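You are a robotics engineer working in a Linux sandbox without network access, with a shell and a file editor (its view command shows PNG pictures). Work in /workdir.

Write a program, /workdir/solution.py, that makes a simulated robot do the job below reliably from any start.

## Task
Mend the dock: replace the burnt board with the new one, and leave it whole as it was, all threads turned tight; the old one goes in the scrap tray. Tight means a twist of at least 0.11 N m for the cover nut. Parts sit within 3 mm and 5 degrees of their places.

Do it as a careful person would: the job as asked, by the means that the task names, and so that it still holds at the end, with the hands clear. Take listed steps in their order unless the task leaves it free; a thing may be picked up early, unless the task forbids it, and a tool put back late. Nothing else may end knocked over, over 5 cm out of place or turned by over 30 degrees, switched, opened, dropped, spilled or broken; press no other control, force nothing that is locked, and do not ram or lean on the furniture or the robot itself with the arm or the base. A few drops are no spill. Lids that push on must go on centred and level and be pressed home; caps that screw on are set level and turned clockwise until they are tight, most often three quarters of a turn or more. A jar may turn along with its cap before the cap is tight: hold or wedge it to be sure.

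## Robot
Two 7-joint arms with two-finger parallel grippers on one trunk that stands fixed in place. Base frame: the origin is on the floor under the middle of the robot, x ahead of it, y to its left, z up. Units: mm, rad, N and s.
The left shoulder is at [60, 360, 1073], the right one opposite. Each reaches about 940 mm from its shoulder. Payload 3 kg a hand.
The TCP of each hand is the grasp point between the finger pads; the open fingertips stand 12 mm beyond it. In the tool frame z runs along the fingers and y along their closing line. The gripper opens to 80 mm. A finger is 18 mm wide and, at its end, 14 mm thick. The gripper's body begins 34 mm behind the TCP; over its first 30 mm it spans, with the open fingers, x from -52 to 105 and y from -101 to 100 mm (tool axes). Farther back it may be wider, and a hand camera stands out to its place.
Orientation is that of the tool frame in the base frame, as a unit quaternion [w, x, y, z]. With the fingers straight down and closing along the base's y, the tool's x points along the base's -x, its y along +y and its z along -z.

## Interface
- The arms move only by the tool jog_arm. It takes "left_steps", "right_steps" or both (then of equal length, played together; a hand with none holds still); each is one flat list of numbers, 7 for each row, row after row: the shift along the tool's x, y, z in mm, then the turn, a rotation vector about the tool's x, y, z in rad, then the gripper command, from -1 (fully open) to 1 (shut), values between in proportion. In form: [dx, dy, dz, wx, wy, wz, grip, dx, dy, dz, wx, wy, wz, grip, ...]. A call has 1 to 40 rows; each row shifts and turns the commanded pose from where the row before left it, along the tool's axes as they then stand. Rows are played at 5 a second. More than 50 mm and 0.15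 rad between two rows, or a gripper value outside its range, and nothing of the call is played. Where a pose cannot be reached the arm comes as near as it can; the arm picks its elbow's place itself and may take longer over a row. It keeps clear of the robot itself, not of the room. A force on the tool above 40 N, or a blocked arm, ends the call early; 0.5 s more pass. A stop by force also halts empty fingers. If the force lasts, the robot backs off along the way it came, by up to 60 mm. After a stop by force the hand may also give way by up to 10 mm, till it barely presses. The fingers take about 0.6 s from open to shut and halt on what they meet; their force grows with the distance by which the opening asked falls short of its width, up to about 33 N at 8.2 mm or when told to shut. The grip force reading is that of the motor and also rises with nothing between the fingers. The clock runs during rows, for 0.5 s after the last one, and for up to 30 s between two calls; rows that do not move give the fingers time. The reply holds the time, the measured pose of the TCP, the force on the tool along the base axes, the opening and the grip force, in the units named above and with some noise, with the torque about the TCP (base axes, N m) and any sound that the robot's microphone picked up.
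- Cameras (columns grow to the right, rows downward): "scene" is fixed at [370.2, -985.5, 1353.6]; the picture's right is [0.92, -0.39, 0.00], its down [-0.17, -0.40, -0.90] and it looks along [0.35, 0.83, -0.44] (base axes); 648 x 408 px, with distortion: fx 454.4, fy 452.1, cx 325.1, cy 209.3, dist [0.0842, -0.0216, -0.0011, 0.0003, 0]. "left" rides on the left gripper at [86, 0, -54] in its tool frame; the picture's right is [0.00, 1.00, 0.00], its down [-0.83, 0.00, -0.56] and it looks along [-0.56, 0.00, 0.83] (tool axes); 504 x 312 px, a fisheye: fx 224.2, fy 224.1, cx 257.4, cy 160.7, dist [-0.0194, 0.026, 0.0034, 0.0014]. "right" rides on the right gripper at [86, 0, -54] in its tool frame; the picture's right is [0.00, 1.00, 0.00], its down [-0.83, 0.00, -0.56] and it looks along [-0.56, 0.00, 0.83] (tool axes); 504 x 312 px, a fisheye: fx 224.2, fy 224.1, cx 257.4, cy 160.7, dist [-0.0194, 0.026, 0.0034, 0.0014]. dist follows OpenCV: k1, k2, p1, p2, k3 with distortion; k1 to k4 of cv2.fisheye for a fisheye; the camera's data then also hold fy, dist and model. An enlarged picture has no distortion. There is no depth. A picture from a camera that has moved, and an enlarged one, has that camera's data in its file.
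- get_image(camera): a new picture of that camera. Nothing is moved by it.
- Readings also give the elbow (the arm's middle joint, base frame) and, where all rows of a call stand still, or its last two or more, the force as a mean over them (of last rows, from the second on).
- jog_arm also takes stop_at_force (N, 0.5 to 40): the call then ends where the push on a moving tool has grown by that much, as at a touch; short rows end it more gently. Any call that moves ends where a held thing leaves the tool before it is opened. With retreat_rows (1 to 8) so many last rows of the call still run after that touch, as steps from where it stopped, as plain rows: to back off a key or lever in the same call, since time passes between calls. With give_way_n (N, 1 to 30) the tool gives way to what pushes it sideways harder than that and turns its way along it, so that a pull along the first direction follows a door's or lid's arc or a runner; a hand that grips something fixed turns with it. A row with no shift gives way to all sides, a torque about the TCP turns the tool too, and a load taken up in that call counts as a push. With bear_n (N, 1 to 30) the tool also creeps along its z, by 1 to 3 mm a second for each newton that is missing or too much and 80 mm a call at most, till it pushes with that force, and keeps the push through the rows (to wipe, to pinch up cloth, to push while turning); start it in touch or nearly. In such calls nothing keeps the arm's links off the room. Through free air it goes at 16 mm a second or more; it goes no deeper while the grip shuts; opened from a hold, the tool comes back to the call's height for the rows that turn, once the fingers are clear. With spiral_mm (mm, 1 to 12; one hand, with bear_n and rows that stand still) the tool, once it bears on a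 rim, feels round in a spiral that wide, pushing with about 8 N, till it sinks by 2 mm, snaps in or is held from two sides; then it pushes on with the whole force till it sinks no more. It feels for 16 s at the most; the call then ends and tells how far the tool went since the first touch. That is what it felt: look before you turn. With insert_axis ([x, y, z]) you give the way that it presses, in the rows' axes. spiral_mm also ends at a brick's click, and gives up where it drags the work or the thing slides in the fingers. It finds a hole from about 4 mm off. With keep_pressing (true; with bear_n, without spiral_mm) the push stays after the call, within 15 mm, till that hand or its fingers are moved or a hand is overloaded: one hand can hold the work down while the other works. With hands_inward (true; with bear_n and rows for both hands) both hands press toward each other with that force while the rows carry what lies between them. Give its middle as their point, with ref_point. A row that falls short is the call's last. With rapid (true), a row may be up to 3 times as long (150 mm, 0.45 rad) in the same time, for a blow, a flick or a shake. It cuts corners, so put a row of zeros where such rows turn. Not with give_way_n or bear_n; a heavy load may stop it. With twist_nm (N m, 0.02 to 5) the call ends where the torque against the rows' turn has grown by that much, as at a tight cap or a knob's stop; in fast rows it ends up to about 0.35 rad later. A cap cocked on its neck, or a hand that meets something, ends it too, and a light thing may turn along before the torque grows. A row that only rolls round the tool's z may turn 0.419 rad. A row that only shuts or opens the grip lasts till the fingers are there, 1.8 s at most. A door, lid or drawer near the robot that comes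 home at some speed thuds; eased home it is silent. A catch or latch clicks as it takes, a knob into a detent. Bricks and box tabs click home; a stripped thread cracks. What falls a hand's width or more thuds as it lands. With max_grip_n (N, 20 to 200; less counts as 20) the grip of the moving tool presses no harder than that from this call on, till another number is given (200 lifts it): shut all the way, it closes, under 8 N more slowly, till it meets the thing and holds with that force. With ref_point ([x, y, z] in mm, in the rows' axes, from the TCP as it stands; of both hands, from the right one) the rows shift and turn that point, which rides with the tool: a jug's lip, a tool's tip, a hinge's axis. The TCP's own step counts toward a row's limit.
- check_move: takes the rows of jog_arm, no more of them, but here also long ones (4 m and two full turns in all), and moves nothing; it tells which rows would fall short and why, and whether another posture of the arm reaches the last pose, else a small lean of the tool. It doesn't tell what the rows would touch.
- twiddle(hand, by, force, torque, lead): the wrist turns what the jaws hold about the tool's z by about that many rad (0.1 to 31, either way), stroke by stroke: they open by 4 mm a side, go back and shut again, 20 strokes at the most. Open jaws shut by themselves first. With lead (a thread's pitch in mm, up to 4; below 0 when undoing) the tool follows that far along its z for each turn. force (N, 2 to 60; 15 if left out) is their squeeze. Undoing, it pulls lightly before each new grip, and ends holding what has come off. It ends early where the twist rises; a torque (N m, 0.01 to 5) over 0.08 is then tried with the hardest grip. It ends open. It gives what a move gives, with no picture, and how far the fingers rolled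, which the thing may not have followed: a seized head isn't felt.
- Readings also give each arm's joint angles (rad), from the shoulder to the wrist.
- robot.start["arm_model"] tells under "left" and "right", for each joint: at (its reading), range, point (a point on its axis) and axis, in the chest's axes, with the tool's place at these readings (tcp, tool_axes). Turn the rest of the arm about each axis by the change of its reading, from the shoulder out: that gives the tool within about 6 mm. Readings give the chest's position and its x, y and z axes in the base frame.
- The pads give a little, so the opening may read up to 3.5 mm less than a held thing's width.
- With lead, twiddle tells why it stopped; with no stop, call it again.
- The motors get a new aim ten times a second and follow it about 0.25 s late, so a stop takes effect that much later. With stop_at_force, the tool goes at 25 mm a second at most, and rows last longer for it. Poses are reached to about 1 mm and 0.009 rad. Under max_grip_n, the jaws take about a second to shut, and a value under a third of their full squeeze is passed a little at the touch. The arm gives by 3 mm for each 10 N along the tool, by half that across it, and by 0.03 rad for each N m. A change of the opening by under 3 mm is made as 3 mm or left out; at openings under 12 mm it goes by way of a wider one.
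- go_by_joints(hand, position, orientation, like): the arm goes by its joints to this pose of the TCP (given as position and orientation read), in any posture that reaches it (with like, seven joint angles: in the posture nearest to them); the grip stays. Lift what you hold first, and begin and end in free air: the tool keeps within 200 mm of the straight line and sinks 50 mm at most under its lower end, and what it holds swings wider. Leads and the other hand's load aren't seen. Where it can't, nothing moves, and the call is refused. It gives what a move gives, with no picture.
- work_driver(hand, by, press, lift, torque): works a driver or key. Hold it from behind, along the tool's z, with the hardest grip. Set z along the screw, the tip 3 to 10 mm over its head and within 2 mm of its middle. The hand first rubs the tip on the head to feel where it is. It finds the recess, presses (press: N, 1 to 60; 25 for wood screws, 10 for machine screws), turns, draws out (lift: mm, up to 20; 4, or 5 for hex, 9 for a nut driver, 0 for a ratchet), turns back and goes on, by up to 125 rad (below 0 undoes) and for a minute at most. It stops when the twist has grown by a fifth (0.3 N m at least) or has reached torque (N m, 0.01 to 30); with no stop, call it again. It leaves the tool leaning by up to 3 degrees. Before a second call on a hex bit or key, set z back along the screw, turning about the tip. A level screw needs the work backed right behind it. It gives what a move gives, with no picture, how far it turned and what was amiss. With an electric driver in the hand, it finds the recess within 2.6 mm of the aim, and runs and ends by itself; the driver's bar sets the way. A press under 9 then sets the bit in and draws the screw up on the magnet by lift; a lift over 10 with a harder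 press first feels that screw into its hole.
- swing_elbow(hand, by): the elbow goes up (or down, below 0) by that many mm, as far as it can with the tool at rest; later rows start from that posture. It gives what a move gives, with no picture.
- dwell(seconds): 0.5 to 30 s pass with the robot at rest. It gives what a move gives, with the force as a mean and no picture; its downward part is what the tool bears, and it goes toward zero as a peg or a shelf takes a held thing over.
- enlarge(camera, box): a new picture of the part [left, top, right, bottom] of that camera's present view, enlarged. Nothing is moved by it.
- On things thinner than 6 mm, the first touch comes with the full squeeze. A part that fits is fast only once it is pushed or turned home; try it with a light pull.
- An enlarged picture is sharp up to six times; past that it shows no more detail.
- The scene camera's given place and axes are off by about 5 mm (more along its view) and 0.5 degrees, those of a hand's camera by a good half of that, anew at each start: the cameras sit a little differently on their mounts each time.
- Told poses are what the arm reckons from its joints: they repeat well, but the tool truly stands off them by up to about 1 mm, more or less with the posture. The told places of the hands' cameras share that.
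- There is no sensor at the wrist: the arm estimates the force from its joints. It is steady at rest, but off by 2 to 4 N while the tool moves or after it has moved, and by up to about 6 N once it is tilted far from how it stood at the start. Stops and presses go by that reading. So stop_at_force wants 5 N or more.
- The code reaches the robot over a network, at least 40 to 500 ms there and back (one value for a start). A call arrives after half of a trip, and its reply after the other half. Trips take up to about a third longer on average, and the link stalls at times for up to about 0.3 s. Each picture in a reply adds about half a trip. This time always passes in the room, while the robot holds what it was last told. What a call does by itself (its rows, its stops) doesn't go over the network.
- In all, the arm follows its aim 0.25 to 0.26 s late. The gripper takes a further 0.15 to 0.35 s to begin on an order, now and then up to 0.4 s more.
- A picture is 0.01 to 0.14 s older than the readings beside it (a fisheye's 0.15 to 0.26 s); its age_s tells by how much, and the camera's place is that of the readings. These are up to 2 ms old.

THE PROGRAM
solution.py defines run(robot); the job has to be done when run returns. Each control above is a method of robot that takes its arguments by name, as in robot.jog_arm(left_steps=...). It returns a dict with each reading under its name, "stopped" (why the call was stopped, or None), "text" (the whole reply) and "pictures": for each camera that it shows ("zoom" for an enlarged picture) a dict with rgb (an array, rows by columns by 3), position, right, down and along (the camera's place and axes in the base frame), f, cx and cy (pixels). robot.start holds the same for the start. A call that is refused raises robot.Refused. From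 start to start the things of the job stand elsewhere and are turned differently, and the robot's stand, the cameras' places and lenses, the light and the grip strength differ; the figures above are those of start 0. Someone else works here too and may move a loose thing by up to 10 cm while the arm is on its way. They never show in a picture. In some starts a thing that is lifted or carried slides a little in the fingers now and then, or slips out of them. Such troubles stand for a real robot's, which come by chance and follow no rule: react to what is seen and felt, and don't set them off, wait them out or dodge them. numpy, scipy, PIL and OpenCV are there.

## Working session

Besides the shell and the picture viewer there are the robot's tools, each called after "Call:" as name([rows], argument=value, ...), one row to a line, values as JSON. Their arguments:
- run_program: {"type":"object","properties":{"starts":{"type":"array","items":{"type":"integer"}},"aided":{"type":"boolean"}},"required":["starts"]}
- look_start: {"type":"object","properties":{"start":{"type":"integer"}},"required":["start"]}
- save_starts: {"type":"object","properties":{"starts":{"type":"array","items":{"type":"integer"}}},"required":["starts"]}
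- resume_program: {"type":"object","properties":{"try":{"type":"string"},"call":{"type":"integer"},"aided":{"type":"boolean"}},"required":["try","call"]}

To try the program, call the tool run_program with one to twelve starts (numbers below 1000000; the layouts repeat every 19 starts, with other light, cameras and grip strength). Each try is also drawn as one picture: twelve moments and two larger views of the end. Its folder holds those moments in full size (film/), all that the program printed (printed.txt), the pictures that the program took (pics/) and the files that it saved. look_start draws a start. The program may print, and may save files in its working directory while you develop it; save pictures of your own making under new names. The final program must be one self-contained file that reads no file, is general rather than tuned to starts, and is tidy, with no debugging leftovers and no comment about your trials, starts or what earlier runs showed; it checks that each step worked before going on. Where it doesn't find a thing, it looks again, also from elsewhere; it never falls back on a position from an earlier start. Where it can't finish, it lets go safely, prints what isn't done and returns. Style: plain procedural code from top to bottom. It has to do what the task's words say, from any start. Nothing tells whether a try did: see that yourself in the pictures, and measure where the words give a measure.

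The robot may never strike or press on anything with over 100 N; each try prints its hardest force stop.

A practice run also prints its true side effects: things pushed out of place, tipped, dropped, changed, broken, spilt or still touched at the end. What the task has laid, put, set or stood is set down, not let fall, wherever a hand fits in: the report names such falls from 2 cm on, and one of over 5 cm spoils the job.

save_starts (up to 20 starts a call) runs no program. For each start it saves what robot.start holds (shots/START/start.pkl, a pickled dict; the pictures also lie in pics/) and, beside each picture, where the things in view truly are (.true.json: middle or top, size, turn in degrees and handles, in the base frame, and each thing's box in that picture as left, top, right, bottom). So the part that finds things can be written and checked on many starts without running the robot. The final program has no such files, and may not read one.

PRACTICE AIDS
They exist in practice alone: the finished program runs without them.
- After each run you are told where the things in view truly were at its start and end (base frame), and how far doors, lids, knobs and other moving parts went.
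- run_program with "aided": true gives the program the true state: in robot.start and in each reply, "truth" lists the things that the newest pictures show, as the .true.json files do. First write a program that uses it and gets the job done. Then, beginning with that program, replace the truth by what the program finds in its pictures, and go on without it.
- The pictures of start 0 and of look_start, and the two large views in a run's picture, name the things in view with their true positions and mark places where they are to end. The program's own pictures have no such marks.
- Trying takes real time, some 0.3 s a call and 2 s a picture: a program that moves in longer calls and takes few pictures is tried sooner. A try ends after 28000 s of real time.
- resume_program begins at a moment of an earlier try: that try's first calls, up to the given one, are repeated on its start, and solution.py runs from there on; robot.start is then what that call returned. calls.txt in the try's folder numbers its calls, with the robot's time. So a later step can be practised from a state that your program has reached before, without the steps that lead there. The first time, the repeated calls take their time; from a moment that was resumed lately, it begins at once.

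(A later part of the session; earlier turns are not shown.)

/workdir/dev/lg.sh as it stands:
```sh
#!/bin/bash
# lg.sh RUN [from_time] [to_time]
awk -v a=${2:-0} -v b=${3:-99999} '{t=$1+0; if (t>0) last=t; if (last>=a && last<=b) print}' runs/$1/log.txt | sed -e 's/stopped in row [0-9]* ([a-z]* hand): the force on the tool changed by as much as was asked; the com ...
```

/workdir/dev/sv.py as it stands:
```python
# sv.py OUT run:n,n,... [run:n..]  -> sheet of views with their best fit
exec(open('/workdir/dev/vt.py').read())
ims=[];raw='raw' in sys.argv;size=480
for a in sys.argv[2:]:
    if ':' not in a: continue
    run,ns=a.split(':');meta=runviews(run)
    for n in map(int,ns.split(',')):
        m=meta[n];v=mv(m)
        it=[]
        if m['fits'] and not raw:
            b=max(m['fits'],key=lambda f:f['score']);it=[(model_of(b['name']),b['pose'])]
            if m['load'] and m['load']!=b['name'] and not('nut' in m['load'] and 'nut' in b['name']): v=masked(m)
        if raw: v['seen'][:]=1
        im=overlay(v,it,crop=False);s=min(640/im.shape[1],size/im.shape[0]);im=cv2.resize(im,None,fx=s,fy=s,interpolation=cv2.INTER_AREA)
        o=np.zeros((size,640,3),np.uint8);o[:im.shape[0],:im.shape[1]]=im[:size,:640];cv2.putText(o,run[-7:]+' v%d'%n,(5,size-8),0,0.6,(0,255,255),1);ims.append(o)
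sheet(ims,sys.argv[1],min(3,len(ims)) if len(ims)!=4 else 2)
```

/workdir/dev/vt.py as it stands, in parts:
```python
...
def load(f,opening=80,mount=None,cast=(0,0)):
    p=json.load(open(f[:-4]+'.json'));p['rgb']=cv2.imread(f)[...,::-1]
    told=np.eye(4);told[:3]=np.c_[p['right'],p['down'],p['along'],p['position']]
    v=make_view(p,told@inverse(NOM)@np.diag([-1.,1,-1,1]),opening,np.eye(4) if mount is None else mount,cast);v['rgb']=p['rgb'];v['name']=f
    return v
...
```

```bash
cd /workdir && dev/lg.sh 023_start23 905 960 | cut -c1-150; sed -n '300,312p' runs/023_start23/calls.txt | cut -c1-200; echo; dev/lg.sh 023_start17 1330 1640 | grep -v "  lower\|close_on\|set_down" | cut -c1-150
```

```text
 905.6    fit v91+92 left nut 704.8 197.4 859.4 y0.0 t0.0 s0.89
 905.6  > close_on left nut {left turn0.0 op30 odd0.0 tilt0} [704.8 197.4 859.4 y0.0 t0.0] True c302 q3=-0.04
 914.1   lower left [704.8 197.4 872.9 y0.0 t0.0] -> 8.51
Setback: the fingers met something on their way down to the left nut.
 915.5 > screw_on left nut c308 q3=-0.04
 919.9    fit v93 cover 796.1 197.5 894.2 y-89.8 t0.6 s0.93
 919.9  > move_to_spot left nut 20 ways c310 q3=0.21
 936.5   choose_spot left nut 20 ways None  None -> ({left turn270.0 op30 odd3.0 tilt6}, [711.9 257.3 860.0 y90.0 t0.0])
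 946.1     fit v96+97 left nut 705.0 197.2 859.2 y0.0 t0.0 s0.91
 946.1   > close_on left nut {left turn270.0 op30 odd3.0 tilt6} [711.9 257.3 860.0 y90.0 t0.0] False c319 q3=0.23
 956.2    lower left [704.4 197.2 878.6 y-90.0 t6.0] -> 0.17
 959.1   > set_down left [711.9 257.3 860.0 y90.0 t0.0] c326 q3=0.20
300 901.6 s enlarge
301 905.6 s jog_arm
302 905.7 s enlarge
303 907.1 s jog_arm
304 908.9 s jog_arm
305 910.6 s jog_arm
306 912.8 s jog_arm
307 914.1 s jog_arm
308 915.5 s jog_arm
309 919.9 s jog_arm
310 920.0 s enlarge
311 927.6 s jog_arm
312 931.8 s jog_arm

1330.9 > search left right nut [654.03 397.8  858.95] c426 q3=-0.29
1336.3  identify v133 right nut [650.03 371.8  855.95] [855.95 870.95 894.95] -> (0.81, left nut, [649.7 372.8 857.3 y-0.3 t12.0])
1346.4  identify v134+135 right nut [649.65 372.76 857.33] [850.95 858.95 866.95 874.95 885.95 897.95] -> (0.93, left nut#3, [647.8 372.8 858.1 y49.6 
1346.4 > screw_on right nut c434 q3=-0.00
1346.4  > turn_over right nut c434 q3=-0.00
1346.4   > move_to_spot right nut 1 ways ..  (125.00, 60.00) c434 q3=-0.00
1358.4    choose_spot right nut 1 ways ..  (125.00, 60.00) -> ({left turn0 op23 odd0.0 tilt0}, [686.4 547.1 850.9 y90.0 t0.0])
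1366.4      fit v138+139 left nut#3 647.6 373.1 858.0 y46.5 t1.5 s0.93
1388.6        stop: touch  686.0 546.8 862.5 y90.2 t0.0 16.1 F [0.0, -1.5, -0.9]
1398.1      fit v140+141 left nut#3 683.0 558.9 848.0 y80.4 t0.5 s0.65
1398.1      fit v140+141 left nut#3 682.5 559.0 848.3 y29.4 t0.4 s0.66
1398.1      fit v140+141 left nut#3 682.6 558.6 848.4 y1.2 t0.7 s0.67
1398.1      fit v140+141 left nut#3 684.0 558.8 853.1 y-134.6 t1.8 s0.41
1405.5      fit v142+143 left nut#3 682.3 558.6 849.0 y70.3 t1.3 s0.51
1405.5      fit v142+143 left nut#3 682.5 558.6 848.3 y-96.9 t0.3 s0.62
1405.5      fit v142+143 left nut#3 682.7 559.0 848.3 y6.6 t0.5 s0.61
1405.5      fit v142+143 left nut#3 683.0 558.4 847.8 y-39.6 t0.5 s0.61
1412.8      fit v144+145 left nut#3 682.2 559.1 848.8 y-92.9 t0.2 s0.60
1412.8      fit v144+145 left nut#3 682.4 559.0 848.6 y-94.8 t0.3 s0.61
1412.8      fit v144+145 left nut#3 682.9 558.8 848.0 y-41.8 t0.2 s0.60
1412.8      fit v144+145 left nut#3 682.6 559.3 848.7 y9.3 t0.3 s0.60
Setback: the right nut did not stay where it was to be turned over.
1412.8 > screw_on right nut c466 q3=-0.17
1412.8  > turn_over right nut c466 q3=-0.17
1412.8   > move_to_spot right nut 1 ways ..  (125.00, 60.00) c466 q3=-0.17
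1426.1    choose_spot right nut 1 ways ..  (125.00, 60.00) -> ({left turn0 op30 odd0.0 tilt0}, [608.4 553.1 850.9 y90.0 t0.0])
1434.5      fit v148+149 left nut#3 682.8 558.6 848.4 y-82.3 t0.4 s0.60
1434.5      fit v148+149 left nut#3 682.5 558.6 848.3 y-26.3 t0.3 s0.63
1434.5      fit v148+149 left nut#3 682.6 557.6 853.3 y136.8 t0.7 s0.43
1434.5      fit v148+149 left nut#3 682.4 558.8 848.4 y-98.8 t0.3 s0.59
1444.3      fit v150+151 left nut#3 682.9 559.0 848.4 y-74.8 t0.3 s0.62
1444.3      fit v150+151 left nut#3 682.4 558.8 848.4 y-100.2 t0.4 s0.61
1444.3      fit v150+151 left nut#3 682.5 559.2 848.6 y7.0 t0.2 s0.61
1444.3      fit v150+151 left nut#3 682.6 557.7 853.3 y137.9 t1.2 s0.44
1454.1      fit v152+153 left nut#3 682.9 559.2 848.7 y-72.5 t0.1 s0.62
1454.1      fit v152+153 left nut#3 682.3 559.1 848.8 y-98.7 t0.4 s0.64
1454.1      fit v152+153 left nut#3 682.6 559.3 848.9 y7.5 t0.2 s0.58
1454.1      fit v152+153 left nut#3 682.9 558.7 848.2 y-40.9 t0.2 s0.62
1479.1        stop: touch  608.7 552.9 863.1 y90.2 t0.5 17.2 F [0.4, -3.0, 0.0]
1488.4      fit v154+155 left nut#3 608.2 553.8 848.3 y81.4 t0.4 s0.67
1488.4      fit v154+155 left nut#3 608.2 553.6 848.4 y74.3 t0.6 s0.62
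1488.4      fit v154+155 left nut#3 607.7 553.5 848.5 y106.1 t0.8 s0.63
1488.4      fit v154+155 left nut#3 608.1 553.4 848.5 y-7.8 t0.2 s0.62
1495.5      fit v156+157 left nut#3 608.3 553.7 848.6 y70.8 t0.8 s0.50
1495.5      fit v156+157 left nut#3 608.6 553.4 847.8 y-43.7 t0.6 s0.62
1495.5      fit v156+157 left nut#3 608.0 553.8 848.5 y-97.1 t0.3 s0.63
1495.5      fit v156+157 left nut#3 608.3 554.0 848.4 y7.4 t0.1 s0.62
1502.8      fit v158+159 left nut#3 608.0 554.0 848.3 y-96.4 t0.2 s0.61
1502.8      fit v158+159 left nut#3 608.7 553.6 847.6 y-45.7 t0.3 s0.61
1502.8      fit v158+159 left nut#3 607.8 552.5 853.3 y133.4 t0.7 s0.38
1502.8      fit v158+159 left nut#3 608.1 553.9 848.3 y-96.9 t0.3 s0.62
Setback: the right nut did not stay where it was to be turned over.
1502.8 > screw_on right nut c507 q3=-0.31
1502.8  > turn_over right nut c507 q3=-0.31
1502.8   > move_to_spot right nut 1 ways ..  (125.00, 60.00) c507 q3=-0.31
1516.0    choose_spot right nut 1 ways ..  (125.00, 60.00) -> ({left turn0 op30 odd0.0 tilt0}, [698.4 547.1 850.9 y90.0 t0.0])
1524.3      fit v162+163 left nut#3 608.8 553.6 848.1 y-89.0 t0.4 s0.58
1524.3      fit v162+163 left nut#3 608.6 553.5 848.0 y-26.0 t0.8 s0.62
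1524.3      fit v162+163 left nut#3 608.3 553.5 848.1 y-101.3 t0.5 s0.62
1524.3      fit v162+163 left nut#3 608.5 553.8 854.3 y136.9 t0.9 s0.45
1534.1      fit v164+165 left nut#3 608.5 553.7 848.2 y-81.1 t0.4 s0.62
1534.1      fit v164+165 left nut#3 608.6 553.9 848.3 y-66.8 t0.2 s0.62
1534.1      fit v164+165 left nut#3 608.4 554.0 848.5 y3.8 t0.6 s0.58
1534.1      fit v164+165 left nut#3 608.4 553.6 848.3 y-92.6 t0.4 s0.59
1543.9      fit v166+167 left nut#3 608.7 553.8 848.1 y-76.1 t0.2 s0.61
1543.9      fit v166+167 left nut#3 608.4 554.1 848.4 y3.5 t0.5 s0.60
1543.9      fit v166+167 left nut#3 608.6 553.6 848.0 y-25.3 t0.5 s0.62
1543.9      fit v166+167 left nut#3 608.1 552.7 853.5 y135.2 t0.8 s0.41
1569.2        stop: touch  698.7 547.1 862.8 y89.9 t0.2 16.9 F [-1.4, -2.5, 0.2]
1578.6      fit v168+169 left nut#3 697.6 547.3 848.1 y82.7 t0.4 s0.66
1578.6      fit v168+169 left nut#3 697.7 546.8 848.1 y-6.9 t0.6 s0.65
1578.6      fit v168+169 left nut#3 697.3 547.2 848.2 y28.0 t0.5 s0.68
1578.6      fit v168+169 left nut#3 697.2 547.2 848.2 y99.2 t0.5 s0.66
1585.9      fit v170+171 left nut#3 696.9 546.9 849.3 y71.6 t1.2 s0.47
1585.9      fit v170+171 left nut#3 697.5 547.0 848.3 y-96.3 t0.2 s0.64
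1585.9      fit v170+171 left nut#3 697.7 546.9 848.2 y-24.1 t0.4 s0.61
1585.9      fit v170+171 left nut#3 697.7 547.4 848.4 y7.0 t0.2 s0.63
1593.3      fit v172+173 left nut#3 697.3 547.0 848.4 y-92.6 t0.2 s0.65
1593.3      fit v172+173 left nut#3 697.3 547.0 848.3 y-96.4 t0.3 s0.66
1593.3      fit v172+173 left nut#3 697.7 546.6 848.0 y-25.2 t0.4 s0.64
1593.3      fit v172+173 left nut#3 697.3 545.6 852.9 y132.4 t1.0 s0.43
Setback: the right nut did not stay where it was to be turned over.
1593.3 > screw_on right nut c548 q3=-0.33
1593.3  > turn_over right nut c548 q3=-0.33
1593.3   > move_to_spot right nut 1 ways ..  (125.00, 60.00) c548 q3=-0.33
1606.6    choose_spot right nut 1 ways ..  (125.00, 60.00) -> ({left turn0 op30 odd0.0 tilt0}, [614.4 553.1 850.9 y90.0 t0.0])
1615.1      fit v176+177 left nut#3 697.8 546.8 848.3 y-81.9 t0.4 s0.67
1615.1      fit v176+177 left nut#3 697.6 546.6 848.3 y-25.3 t0.3 s0.63
1615.1      fit v176+177 left nut#3 697.3 547.0 848.4 y-97.7 t0.3 s0.66
1615.1      fit v176+177 left nut#3 697.2 545.5 853.4 y135.4 t1.1 s0.41
1624.7      fit v178+179 left nut#3 697.8 546.9 848.0 y-76.8 t0.4 s0.63
1624.7      fit v178+179 left nut#3 697.6 547.2 848.3 y8.0 t0.4 s0.62
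1624.7      fit v178+179 left nut#3 697.5 546.9 848.1 y-98.6 t0.4 s0.70
1624.7      fit v178+179 left nut#3 697.3 545.6 853.1 y135.4 t1.1 s0.43
1634.5      fit v180+181 left nut#3 697.5 546.7 848.5 y-97.4 t0.2 s0.63
1634.5      fit v180+181 left nut#3 697.7 546.8 848.3 y-24.4 t0.5 s0.60
1634.5      fit v180+181 left nut#3 697.5 546.8 848.4 y-98.5 t0.1 s0.62
1634.5      fit v180+181 left nut#3 697.6 547.3 848.4 y8.9 t0.4 s0.61
```

```bash
cd /workdir && sed -n '103,110p' runs/023_start23/calls.txt; cat > solution.py <<'E'
def run(robot):
    print(robot.start['text'][:1200])
    for c in ('left',):
        robot.get_image(camera=c)
    robot.enlarge(camera='scene',box=[230,130,400,240])
    print(robot.dwell(seconds=1)['text'][:500])
E
```

```text
103 542.9 s twiddle
104 547.5 s jog_arm
105 549.1 s jog_arm
106 551.8 s jog_arm
107 552.8 s jog_arm
108 554.6 s jog_arm
109 556.3 s jog_arm
110 556.4 s enlarge
```

Call:
resume_program(try="023_start23", call=307)

```text
start 23: the program ran to its end; ended at 916 s after 3 calls; force stops 1, the hardest at 40 N; side effects: dock nut1 is still touched; picture: runs/024_start23/film.png
truly, at the start (base frame, mm): dock housing middle [794.0, 198.0, 881.0], turned -90.0 degrees; new board middle [867.0, 351.0, 866.0], turned -77.0 degrees; dock cover middle [794.0, 198.0, 904.0], turned -90.0 degrees; cover nut middle [793.0, 254.0, 902.0], turned -90.0 degrees; cover nut middle [794.0, 142.0, 902.0], turned -90.0 degrees; scrap tray top [768.0, 50.0, 862.0], turned -175.0 degrees; dock leaflet middle [771.0, -380.0, 983.0], turned -91.0 degrees; foam pad middle [791.0, 332.0, 862.0], turned -94.0 degrees; scrap tray middle [768.0, 50.0, 870.0], turned -175.0 degrees; repair mat middle [781.0, 173.0, 854.0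], turned -94.0 degrees
truly, at the end (base frame, mm): dock housing middle [795.0, 198.0, 881.0], turned -90.0 degrees; dock cover middle [795.0, 198.0, 904.0], turned -90.0 degrees; cover nut middle [704.0, 198.0, 863.0], turned -35.0 degrees; cover nut middle [718.0, 170.0, 863.0], turned -108.0 degrees; burnt board middle [779.0, 51.0, 870.0], turned -91.0 degrees; scrap tray top [768.0, 50.0, 862.0], turned -175.0 degrees; repair mat middle [781.0, 173.0, 854.0], turned -94.0 degrees; foam pad middle [792.0, 332.0, 862.0], turned -94.0 degrees; scrap tray middle [768.0, 50.0, 870.0], turned -175.0 degrees; needle file middle [931.0, 159.0, 855.0], turned -90.0 degrees; keyboard circuit board middle [997.0, 173.0, 857.0], turned -88.0 degrees; printed spacer block middle [970.0, 400.0, 857.0], turned -85.0 degrees; front panel middle [1030.0, 67.0, 856.0], turned -86.0 degrees; soldering mat middle [1066.0, 67.0, 853.0], turned -90.0 degrees; sealed parts bag middle [1091.0, 179.0, 859.0], turned -92.0 degrees; antistatic zip bag middle [1069.0, 66.0, 857.0], turned -86.0 degrees
clock: 914.1
left_position: [704.7, 197.2, 881.3]
left_orientation: [-0.001, 0.002, 1.0, -0.002]
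left_force: [-3.7, 0.2, 8.5]
left_mean force: [-3.56, 0.13, 8.62]
left_torque: [0.27, 0.12, 0.07]
left_width: 29.4
left_finger_force: 0.1
left_joint angles: [0.279, 0.579, -0.037, 1.751, 0.033, 0.813, 0.222]
left_elbow: [293.1, 296.0, 1292.1]
right_position: [449.7, -500.3, 1203.3]
right_orientation: [0.0, 0.001, 1.0, 0.0]
right_force: [-2.3, 0.4, -1.5]
right_mean force: [-2.34, 0.32, -1.44]
right_torque: [-0.05, -0.17, -0.03]
right_width: 80.0
right_finger_force: 0.0
right_joint angles: [0.115, -0.497, -0.367, 2.194, -0.173, 1.421, -0.182]
right_elbow: [-19.1, -398.9, 1387.0]
left joints allow a turn about the tool's z of: [4.363, -2.269]
chest position: [-0.3, 0.0, 1073.0]
chest axes: [[1.0, 0.0, 0.0003], [0.0, 1.0, 0.0], [-0.0003, 0.0, 1.0]]
stops so far: 1, the hardest at 40 N
clock: 915.9
left_position: [704.7, 197.2, 881.3]
left_orientation: [-0.001, 0.002, 1.0, -0.002]
left_force: [-3.4, 0.3, 8.4]
left_mean force: [-3.5, 0.15, 8.43]
left_torque: [0.28, 0.13, 0.05]
left_width: 29.3
left_finger_force: 0.1
left_joint angles: [0.279, 0.579, -0.037, 1.751, 0.033, 0.813, 0.222]
left_elbow: [293.1, 296.0, 1292.1]
right_position: [449.7, -500.4, 1203.3]
right_orientation: [0.0, 0.001, 1.0, 0.0]
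right_force: [-2.2, 0.5, -1.5]
right_mean force: [-2.32, 0.32, -1.46]
right_tor
```

Call:
resume_program(try="023_start23", call=107)

```text
start 23: the program ran to its end; ended at 555 s after 3 calls; force stops 1, the hardest at 40 N; side effects: none; picture: runs/025_start23/film.png
truly, at the start (base frame, mm): dock housing middle [794.0, 198.0, 881.0], turned -90.0 degrees; new board middle [867.0, 351.0, 866.0], turned -77.0 degrees; dock cover middle [794.0, 198.0, 904.0], turned -90.0 degrees; cover nut middle [793.0, 254.0, 902.0], turned -90.0 degrees; cover nut middle [794.0, 142.0, 902.0], turned -90.0 degrees; scrap tray top [768.0, 50.0, 862.0], turned -175.0 degrees; dock leaflet middle [771.0, -380.0, 983.0], turned -91.0 degrees; foam pad middle [791.0, 332.0, 862.0], turned -94.0 degrees; scrap tray middle [768.0, 50.0, 870.0], turned -175.0 degrees; repair mat middle [781.0, 173.0, 854.0], turned -94.0 degrees
truly, at the end (base frame, mm): dock housing middle [794.0, 198.0, 881.0], turned -90.0 degrees; new board middle [867.0, 351.0, 866.0], turned -77.0 degrees; dock cover middle [794.0, 198.0, 904.0], turned -90.0 degrees; cover nut middle [704.0, 198.0, 863.0], turned -35.0 degrees; cover nut middle [704.0, 144.0, 863.0], turned -102.0 degrees; scrap tray top [768.0, 50.0, 862.0], turned -175.0 degrees; repair mat middle [781.0, 173.0, 854.0], turned -94.0 degrees; scrap tray middle [768.0, 50.0, 870.0], turned -175.0 degrees; foam pad middle [792.0, 332.0, 862.0], turned -94.0 degrees; needle file middle [931.0, 159.0, 855.0], turned -90.0 degrees; keyboard circuit board middle [997.0, 173.0, 857.0], turned -88.0 degrees; front panel middle [1030.0, 67.0, 856.0], turned -86.0 degrees; printed spacer block middle [970.0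, 400.0, 857.0], turned -85.0 degrees; soldering mat middle [1066.0, 67.0, 853.0], turned -90.0 degrees; antistatic zip bag middle [1069.0, 66.0, 857.0], turned -86.0 degrees; sealed parts bag middle [1091.0, 179.0, 859.0], turned -92.0 degrees
clock: 552.8
left_position: [704.6, 143.4, 870.9]
left_orientation: [0.002, 0.002, 1.0, -0.002]
left_force: [0.1, -0.7, -0.2]
left_mean force: [-0.6, 0.52, 0.55]
left_torque: [0.12, 0.0, 0.12]
left_width: 29.8
left_finger_force: 0.1
left_joint angles: [0.293, 0.635, 0.035, 1.684, -0.026, 0.819, 0.337]
left_elbow: [302.1, 284.0, 1279.1]
right_position: [450.1, -500.3, 1203.1]
right_orientation: [0.0, 0.001, 1.0, 0.0]
right_force: [-1.9, -1.5, 0.6]
right_mean force: [-2.19, -1.42, 0.73]
right_torque: [0.2, -0.26, 0.0]
right_width: 80.0
right_finger_force: 0.0
right_joint angles: [0.12, -0.499, -0.37, 2.194, -0.175, 1.421, -0.18]
right_elbow: [-19.1, -399.9, 1387.0]
left joints allow a turn about the tool's z of: [4.363, -2.269]
chest position: [0.1, 0.0, 1073.0]
chest axes: [[1.0, 0.0, -0.0001], [0.0, 1.0, 0.0], [0.0001, 0.0, 1.0]]
stops so far: 1, the hardest at 40 N
stopped in row 1 (left hand): the force on the tool passed its limit at 40 N (the readings are from after the stop); the commanded pose is now the measured one
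clock: 554.6
left_position: [704.6, 143.5, 871.1]
left_orientation: [0.002, 0.002, 1.0, -0.001]
left_force: [-0.2, -0.6, -0.1]
left_mean force: [0.02, -0.7, -0.22]
left_torque: [0.11, -0.04, 0.12]
left_width: 26.8
left_finger_force: 0.1
left_joint angles: [0.293, 0.635, 0.035, 1.684, -0.026, 0.82, 0.337]
left_elbow: [302.1, 284.0, 1279.1]
right_position: [450.1, -500.3, 1203.1]
right_orientation: [0.0, 0.001, 1.0, 0.0]
right_force: [-2.1, -1.5, 0.6]
right_mean force: [-2.07, -1.49, 0.66]
right_t
```

```bash
cd /workdir && dev/lg.sh 023_start21 770 | cut -c1-170; echo; dev/lg.sh 023_start26 735 | cut -c1-170 | head -60
```

```text
 770.2    fit v68 shield 738.8 239.2 850.7 y-95.3 t0.2 s0.96
 770.2  > close_on shield {left turn0 op58 odd0.0 tilt0} [738.8 239.2 850.7 y-95.3 t0.0] True c222 q3=-0.14
 779.1   lower left [738.8 239.2 875.2 y-95.3 t0.0] -> -0.22
 779.1      fit v69 shield 738.8 239.4 850.8 y-95.4 t0.2 s0.94
 779.1   close_range_bias left shield -> [-0.2 -0.1 0.1 y-0.1 t0.2]
 783.2  > fit_in_dock left shield c230 q3=-0.16
DROP ('shield', ('fit', 'shield')) row 22 at 663.5 10.0 940.7 y-96.3 t0.1 c231
 790.0   TRUTH [{'centre': [682.0, 64.0, 898.0], 'yaw': -6.0, 'tilt': 90}]
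Setback: the shield slipped out of the fingers.
 791.8 > search left shield [663.47  10.02 859.43] c233 q3=-0.09
 797.2  identify v71 shield [640.83 -54.4  859.43] [856.43 871.43 895.43] -> (0.54, shield#2, [619.4 -43.7 913.8 y177.8 t9.1])
 797.2  identify v72 shield [795.47 -87.98 856.43] [856.43 871.43 895.43] -> (0.88, shield#1, [813.4 -96.7 897.0 y4.1 t3.3])
 797.2  identify v73 shield [643.47  52.02 895.43] [856.43 871.43 895.43] -> (0.71, shield#2, [669.4 63.5 893.4 y99.6 t33.8])
 797.2  identify v74 shield [689.47  66.02 856.43] [856.43 871.43 895.43] -> (0.75, shield#3, [680.0 66.3 861.6 y83.0 t10.9])
 797.2  identify v75 shield [643.47  -7.98 856.43] [856.43 871.43 895.43] -> (0.59, shield#2, [606.9 1.1 903.2 y83.5 t3.0])
 817.3  identify v76+77 shield [813.37 -96.66 897.  ] [851.43 859.43 867.43 875.43 886.43 898.43] -> (0.52, shield#1, [843.2 -110.5 893.8 y4.3 t5.1])
 828.1  identify v78+79 shield [680.    66.29 861.58] [851.43 859.43 867.43 875.43 886.43 898.43] -> (0.81, shield#3, [675.1 64.8 864.7 y83.9 t11.9])
 828.1 > fit shield c249 q3=-0.36
 828.1  > turn_over shield c249 q3=-0.36
 828.1   > move_to_spot shield 1 ways ..  (125.00, 60.00) c249 q3=-0.36
 840.1    choose_spot shield 1 ways ..  (125.00, 60.00) -> ({left turn0 op64 odd0.0 tilt12}, None)
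Stopped: there is no free place for the shield. Not done: put back the shield; put back the cover; tighten the left nut; tighten the right nut; check the scrap tray.
 840.1 > park left c253 q3=-0.44

 739.4    fit v56 burnt board 754.4 -175.1 862.4 y96.9 t0.1 s0.83
 739.4 scrap -> True
 739.4 > fit new board c193 q3=-0.18
 746.0    fit v57 housing 727.0 -21.3 858.6 y-89.5 t0.3 s0.98
 748.0    fit v58 housing 726.7 -21.2 858.5 y-89.5 t0.3 s0.98
 752.8    fit v59 new board 643.0 119.9 858.6 y20.6 t10.2 s0.46
 752.8    fit v59 new board 645.1 120.8 858.2 y-158.6 t0.5 s0.37
 752.8    fit v59 new board 644.5 120.6 858.5 y21.3 t3.3 s0.51
 752.8  > search right new board [646.65 120.19 857.42] c199 q3=0.63
 761.9   identify v61 new board [646.65 120.19 855.5 ] [855.5 870.5 894.5] -> (0.92, new board, [646.6 120.8 858.2 y21.6 t0.8])
 770.5    fit v62 new board 645.3 120.8 858.6 y21.5 t0.7 s0.65
 770.5    fit v62 new board 644.6 120.5 858.6 y21.5 t2.6 s0.58
 770.5    fit v62 new board 645.2 120.8 858.6 y-158.6 t0.6 s0.39
 770.5    fit v62 new board 644.3 120.4 859.0 y21.3 t4.0 s0.51
 770.5  > close_on new board {right turn180 op31 odd0.0 tilt0} [645.3 120.8 858.6 y21.5 t0.0] True c205 q3=0.64
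 780.4   lower right [642.5 119.7 875.1 y-158.5 t0.0] -> -0.12
 780.4      fit v63 new board 645.5 120.8 858.2 y21.5 t0.5 s0.79
 780.4   close_range_bias right new board -> [0.1 -0.1 -0.4 y-0.1 t0.5]
 783.5  > fit_in_dock right new board c213 q3=0.63
DROP ('new board', ('fit', 'new board')) row 13 at 710.2 9.8 931.6 y112.7 t0.6 c214
 788.1   TRUTH [{'centre': [707.0, 11.0, 887.0], 'yaw': -67.0, 'tilt': 35}]
Setback: the new board slipped out of the fingers.
 789.8 > search right new board [711.45   6.96 858.5 ] c216 q3=0.41
 796.1  identify v65 new board [729.45  38.96 855.5 ] [855.5 870.5 894.5] -> (0.34, new board, [706.8 16.1 881.1 y97.6 t11.3])
 796.1  identify v66 new board [701.45  32.96 894.5 ] [855.5 870.5 894.5] -> (0.34, new board, [707.9 16.3 879.7 y97.4 t11.1])
 796.1  identify v67 new board [ 705.45 -129.04  894.5 ] [855.5 870.5 894.5] -> (0.39, new board#1, [727.5 -157.6 858.8 y13.9 t38.9])
 796.1  identify v68 new board [723.45  10.96 855.5 ] [855.5 870.5 894.5] -> (0.35, new board, [709.1 16.5 879.0 y97.6 t11.2])
 809.8  identify v69+70 new board [709.1   16.51 879.03] [850.5 858.5 866.5 874.5 885.5 897.5] -> (0.75, new board, [704.9 15.2 881.0 y-67.0 t35.1])
 809.8 > fit new board c227 q3=0.40
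 809.8  SEATED new board False [-36.61 -21.49  12.5   -7.5   34.54  21.59]
 809.8  > set_aside new board c227 q3=0.40
 814.5     fit v71 housing 726.7 -21.2 858.5 y-89.5 t0.3 s0.90
 814.5   > move_to_spot new board 3 ways c229 q3=0.39
 823.2    choose_spot new board 3 ways None  None -> ({right turn0 op31 odd7.5 tilt27}, [666.7 98.8 858.5 y-0.0 t0.0])
 827.6      fit v74 new board 705.3 15.6 881.5 y-66.9 t35.1 s0.85
 827.6    > close_on new board {right turn0 op31 odd7.5 tilt27} [666.7 98.8 858.5 y-0.0 t0.0] False c235 q3=0.01
 838.0     lower right [711.7 3.7 899.3 y-62.6 t27.2] -> 0.04
 840.9    > set_down right [666.7 98.8 858.5 y-0.0 t0.0] c242 q3=0.18
 851.1        stop: touch  667.2 99.7 881.6 y0.2 t10.0 18.8 F [-0.2, 0.6, 0.7]
 851.1     lower right [667.5 98.8 881.1 y-0.0 t9.9] -> 0.51
 855.9      fit v75 new board 668.1 99.8 858.3 y0.7 t0.3 s0.94
 855.9  set_aside -> True
 855.9  SEATED new board False [-121.54  -57.56  -10.2     0.33   -0.13   90.16]
 855.9 fit -> False
 855.9 > fit new board c249 q3=0.21
 860.3    fit v76 housing 726.7 -21.0 858.3 y-89.5 t0.3 s0.98
 862.3    fit v77 housing 726.7 -21.0 858.4 y-89.5 t0.3 s0.98
 866.6    fit v78 new board 668.4 99.7 858.0 y0.7 t0.9 s0.48
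 866.6  > search right new board [668.09  99.82 858.33] c255 q3=0.65
 875.4   identify v80 new board [640.09 109.82 855.39] [855.39 870.39 894.39] -> (0.93, new board, [668.9 99.3 859.9 y0.6 t0.4])
 883.6    fit v81 new board 668.5 99.5 858.1 y0.7 t0.9 s0.49
 883.6  > search right new board [668.91  99.35 859.86] c261 q3=0.67
 890.9   identify v83 new board [668.91  99.35 855.39] [855.39 870.39 894.39] -> (0.92, new board, [668.8 99.5 860.0 y0.6 t0.2])
 899.0    fit v84 new board 668.8 99.7 857.4 y1.0 t3.2 s0.42
 899.0  > search right new board [668.8   99.55 859.96] c266 q3=0.68
 906.2   identify v86 new board [668.8   97.55 855.39] [855.39 870.39 894.39] -> (0.93, new board, [668.8 99.4 859.7 y0.6 t0.2])
 914.3    fit v87 new board 667.9 99.5 857.8 y0.8 t1.1 s0.49
 914.3  > search right new board [668.77  99.36 859.72] c271 q3=0.69
 921.6   identify v89 new board [668.77  99.36 855.39] [855.39 870.39 894.39] -> (0.93, new board, [668.8 99.6 859.7 y0.6 t0.2])
 929.7    fit v90 new board 668.4 99.6 858.1 y0.8 t0.9 s0.49
```

```bash
cd /workdir && OMP_NUM_THREADS=1 python3 dev/sv.py /tmp/m/a.png 023_start26:59,62,75,78,80,81; OMP_NUM_THREADS=1 python3 dev/gm.py /tmp/m/b.png 023_start21:last
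```

```text
(no output)
```

View /tmp/m/a.png

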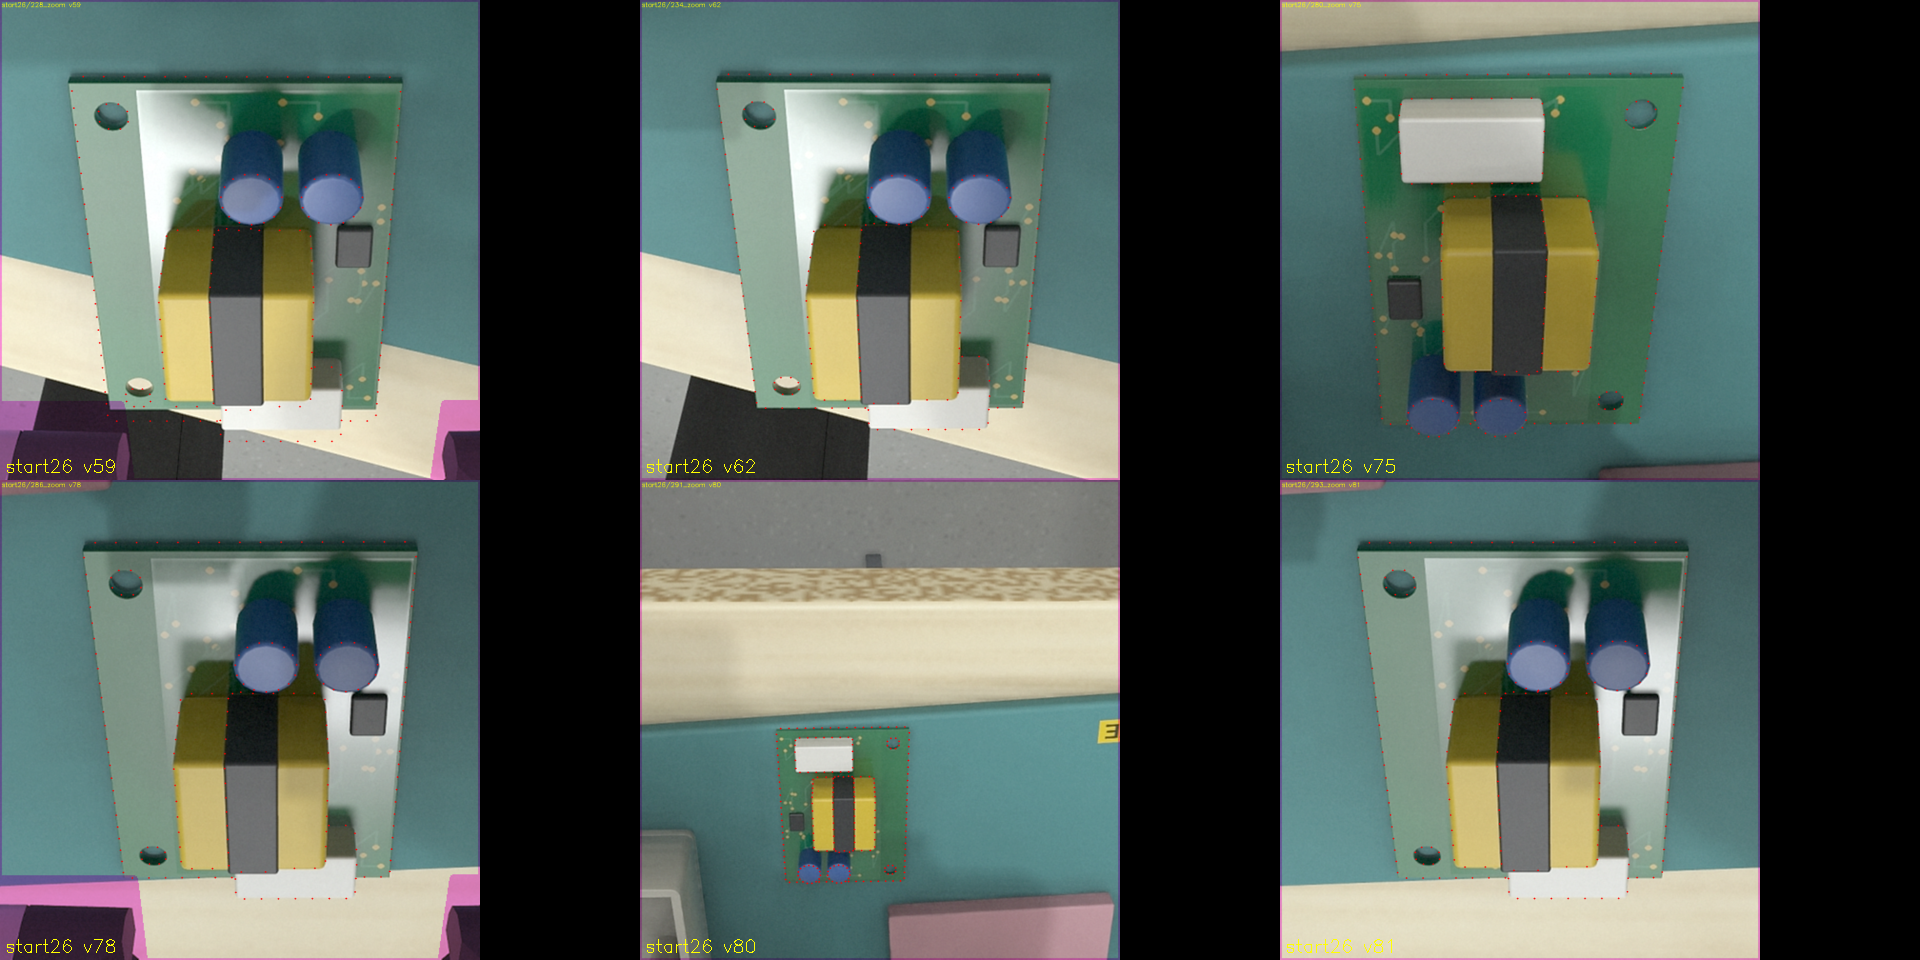

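View /tmp/m/b.png

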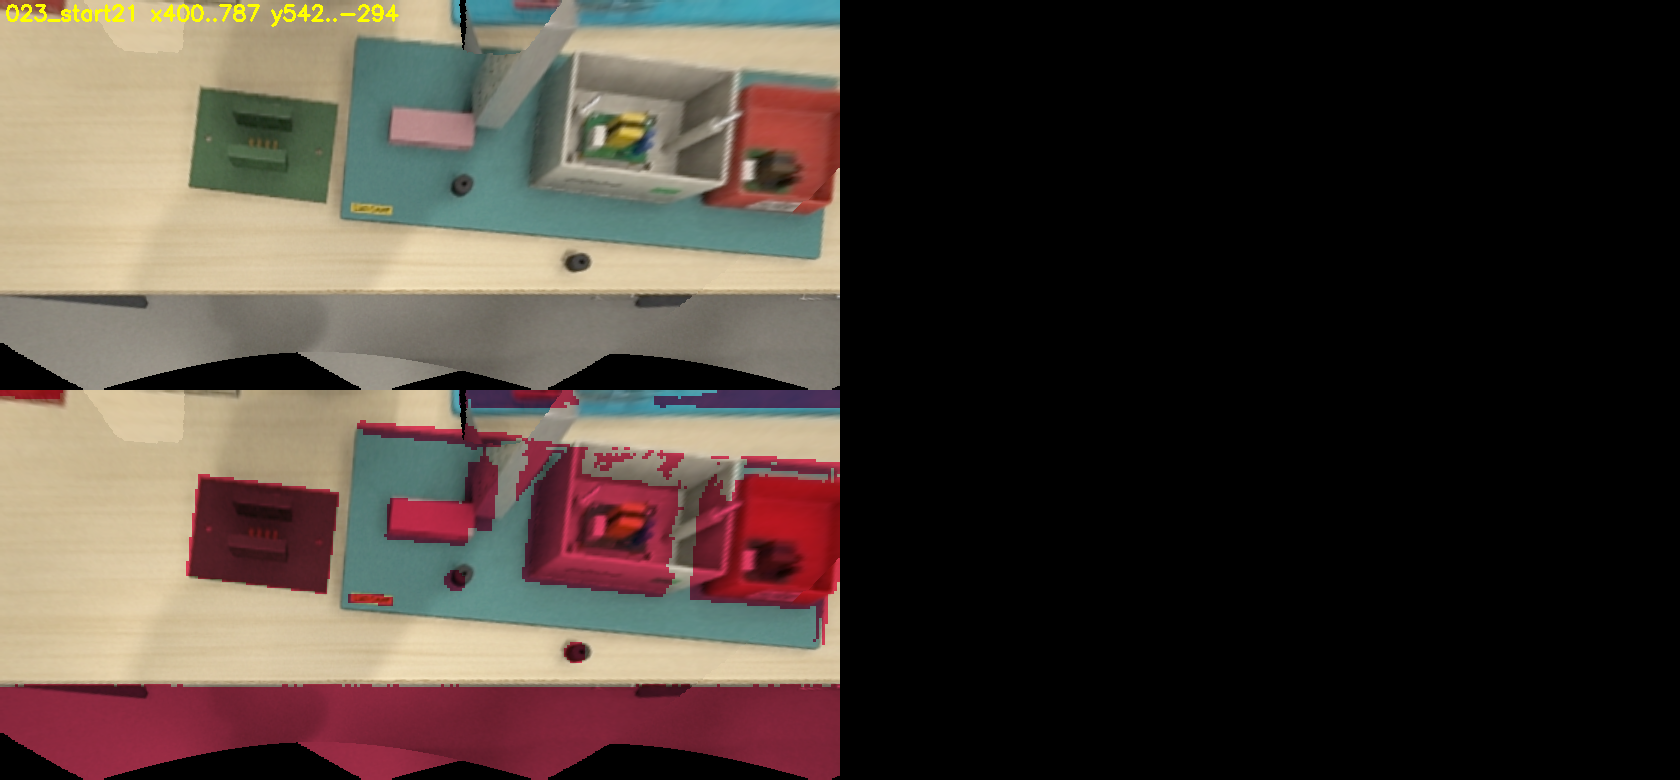

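```bash
cd /workdir && cat > /tmp/low.py <<'E'
exec(open('/workdir/dev/vt.py').read())
import collections
S=collections.defaultdict(list)
for d in sorted(glob.glob('/workdir/runs/01[789]*')+glob.glob('/workdir/runs/02[03]*')):
    if not os.path.exists(d+'/meta.pkl'): continue
    meta=pickle.load(open(d+'/meta.pkl','rb'));run=os.path.basename(d)
    for m in meta:
        if not m['fits'] or m['fits'][0]['views'][-1]!=m['n'] or m['fits'][0]['spread'][2] in (5.0,10.0): continue
        f0=m['fits'][0];b=max((f for f in m['fits'] if f['name']==f0['name']),key=lambda f:f['score'])
        kind=f0['name']+(' held' if f0['prior_spread'] is not None else ' past' if m['load'] else '')
        S[kind].append((b['score'],run[:3]+'_'+run[9:],m['n']))
for k in sorted(S):
    s=sorted(S[k]);print(k,len(s),np.percentile([x[0] for x in s],[2,10,50]),' '.join('%.2f@%s:%d'%x for x in s[:7]))
E
OMP_NUM_THREADS=1 python3 /tmp/low.py; for r in 5 18 35; do grep -B4 "held thing" runs/023_start$r/log.txt | cut -c1-150; done
```

```text
burnt board 164 [0.47 0.69 0.81] 0.46@017_15:122 0.47@017_15:83 0.47@017_15:116 0.47@017_15:128 0.48@017_15:64 0.48@017_15:57 0.48@017_15:139
cover 793 [0.7  0.84 0.95] 0.60@018_2:111 0.62@023_26:6 0.64@018_6:6 0.65@018_11:6 0.65@019_11:6 0.66@018_11:22 0.66@018_7:20
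cover held 70 [0.85 0.88 0.92] 0.81@019_11:77 0.85@019_10:70 0.86@019_10:69 0.86@020_28:112 0.86@020_28:113 0.87@018_2:84 0.87@023_28:93
housing 453 [0.88 0.95 0.97] 0.80@023_18:75 0.84@018_6:68 0.84@018_6:69 0.85@020_25:69 0.86@023_25:69 0.86@019_13:41 0.87@019_13:42
housing past 110 [0.76 0.81 0.92] 0.70@017_3:55 0.72@017_10:52 0.76@017_3:63 0.78@023_27:59 0.78@017_1:50 0.78@017_10:60 0.78@017_10:66
left nut 327 [0.78 0.84 0.9 ] 0.00@019_13:90 0.00@019_4:90 0.48@017_1:93 0.70@020_17:39 0.73@023_18:123 0.76@023_28:109 0.78@023_18:144
left nut held 120 [0.45 0.71 0.87] 0.00@023_18:124 0.00@023_18:110 0.37@019_12:79 0.57@023_28:110 0.58@019_14:81 0.58@023_28:111 0.67@023_25:189
left nut#1 17 [0.69 0.76 0.87] 0.65@020_33:42 0.76@023_27:93 0.77@023_25:178 0.77@023_25:174 0.82@023_5:169 0.83@023_5:159 0.84@020_33:174
left nut#2 11 [0.7  0.72 0.79] 0.70@020_33:187 0.72@020_33:185 0.76@020_23:99 0.76@020_33:141 0.77@023_35:141 0.79@020_33:127 0.80@023_35:145
left nut#3 82 [0.6  0.61 0.64] 0.59@023_17:255 0.60@023_5:131 0.60@023_5:141 0.60@023_5:147 0.61@023_5:149 0.61@023_5:143 0.61@023_17:145
new board 101 [0.49 0.65 0.87] 0.42@023_26:84 0.48@023_26:78 0.49@023_26:90 0.49@023_26:87 0.49@023_26:81 0.49@023_26:93 0.51@023_26:59
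new board held 109 [0.64 0.78 0.89] 0.57@019_12:52 0.62@023_25:94 0.64@023_5:57 0.64@020_5:61 0.67@020_20:57 0.69@018_15:58 0.70@020_25:83
shield 179 [0.84 0.87 0.94] 0.76@023_17:82 0.81@019_11:73 0.81@019_11:42 0.83@019_7:67 0.84@023_35:51 0.84@018_15:66 0.85@020_31:52
shield held 130 [0.87 0.89 0.92] 0.80@023_35:96 0.86@023_28:84 0.86@020_28:93 0.87@018_2:77 0.87@018_15:67 0.88@019_15:69 0.88@019_7:65
stud 86 [0.82 0.85 0.9 ] 0.80@023_18:142 0.81@018_2:90 0.82@018_2:101 0.84@019_13:88 0.84@017_1:81 0.84@019_13:77 0.85@020_28:139
stud past 56 [0.55 0.67 0.84] 0.54@017_3:90 0.55@023_27:107 0.56@019_12:92 0.60@023_28:112 0.64@023_31:146 0.66@019_7:93 0.68@019_4:99
tray past 40 [0.51 0.71 0.83] 0.44@020_33:69 0.53@020_33:73 0.60@020_20:52 0.70@023_27:52 0.71@023_26:55 0.73@019_14:44 0.75@020_35:61
1341.0      fit v148+149 left nut#3 690.3 422.4 845.3 y-12.9 t0.9 s0.53
1341.0    > close_on left nut {left turn0 op30 odd3.0 tilt0} [600.7 421.3 850.4 y90.0 t0.0] False c489 q3=-0.21
1352.0     lower left [690.5 422.1 865.1 y-34.9 t0.0] -> 0.08
1354.8    > set_down left [600.7 421.3 850.4 y90.0 t0.0] c496 q3=-0.17
1357.9       stop: the held thing left the tool; the commanded pose is now the   629.6 421.9 891.1 y48.8 t0.4 0.0 F [3.1, 0.8, 1.3]
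--
1400.7      fit v158+159 left nut#1 637.9 419.6 849.7 y-0.0 t0.1 s0.83
1400.7    > close_on left nut {left turn0.0 op30 odd0.0 tilt0} [558.7 421.3 850.4 y90.0 t0.0] False c517 q3=-0.52
1411.4     lower left [637.9 419.6 862.7 y-0.0 t0.0] -> 0.35
1414.2    > set_down left [558.7 421.3 850.4 y90.0 t0.0] c524 q3=-0.47
1417.5       stop: the held thing left the tool; the commanded pose is now the   569.3 420.7 884.2 y78.2 t0.1 0.0 F [3.0, 1.6, 1.6]
 918.1   lower left [585.6 408.2 874.8 y-83.3 t0.0] -> 0.55
 918.1      fit v83 shield 585.5 409.3 850.5 y-83.3 t0.4 s0.96
 918.1   close_range_bias left shield -> [-1.1 0.1 0.3 y-0.0 t0.4]
 922.3  > fit_in_dock left shield c277 q3=-0.63
 924.2     stop: the held thing left the tool; the commanded pose is now the   589.4 350.5 913.1 y-83.2 t0.6 31.3 F [-0.3, 2.1, 1.2]
 448.6  twiddle -31 None -17.453 633.5 20.6 914.6 y95.7 t0.2 28.1
 521.3  twiddle -31 None -15.708 634.4 20.0 916.3 y95.9 t0.5 28.1
 551.5  twiddle -31 it has come off its thread and is still held -6.283 634.7 21.0 921.8 y96.3 t0.3 17.1
 551.5  > set_down left [747.9 178.3 850.5 y-0.0 t0.0] c106 q3=-0.35
 555.6     stop: the held thing left the tool; the commanded pose is now the   723.0 144.4 905.1 y20.6 t0.2 0.0 F [-1.2, 0.0, -3.6]
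--
1067.2   lower left [638.3 369.4 869.4 y-94.3 t0.0] -> 0.37
1067.2      fit v117 cover 638.4 369.2 850.5 y-94.3 t0.1 s0.92
1067.2   close_range_bias left cover -> [0.1 0.1 0.0 y0.0 t0.1]
1071.7  > fit_in_dock left cover c372 q3=-0.71
1073.6     stop: the held thing left the tool; the commanded pose is now the   637.8 301.8 895.3 y-94.2 t0.1 37.3 F [0.3, 1.2, -2.6]
--
1392.3      fit v144+145 left nut#2 725.9 138.9 850.2 y-138.5 t0.7 s0.80
1392.3    > close_on right nut {left turn90 op24 odd4.5 tilt12} [638.0 423.7 850.5 y90.0 t0.0] False c467 q3=0.00
1403.2     lower left [727.1 139.1 870.0 y-47.5 t11.6] -> -0.34
1406.0    > set_down left [638.0 423.7 850.5 y90.0 t0.0] c474 q3=0.01
1408.7       stop: the held thing left the tool; the commanded pose is now the   699.8 226.1 891.8 y-87.8 t9.5 0.0 F [2.3, -3.0, -1.7]
```

```bash
cd /workdir && OMP_NUM_THREADS=1 python3 dev/sv.py /tmp/m/a.png 018_start2:111 023_start26:6 018_start11:22 019_start12:52 023_start25:94 023_start18:110,124 023_start28:110 020_start33:69
```

```text
(no output)
```

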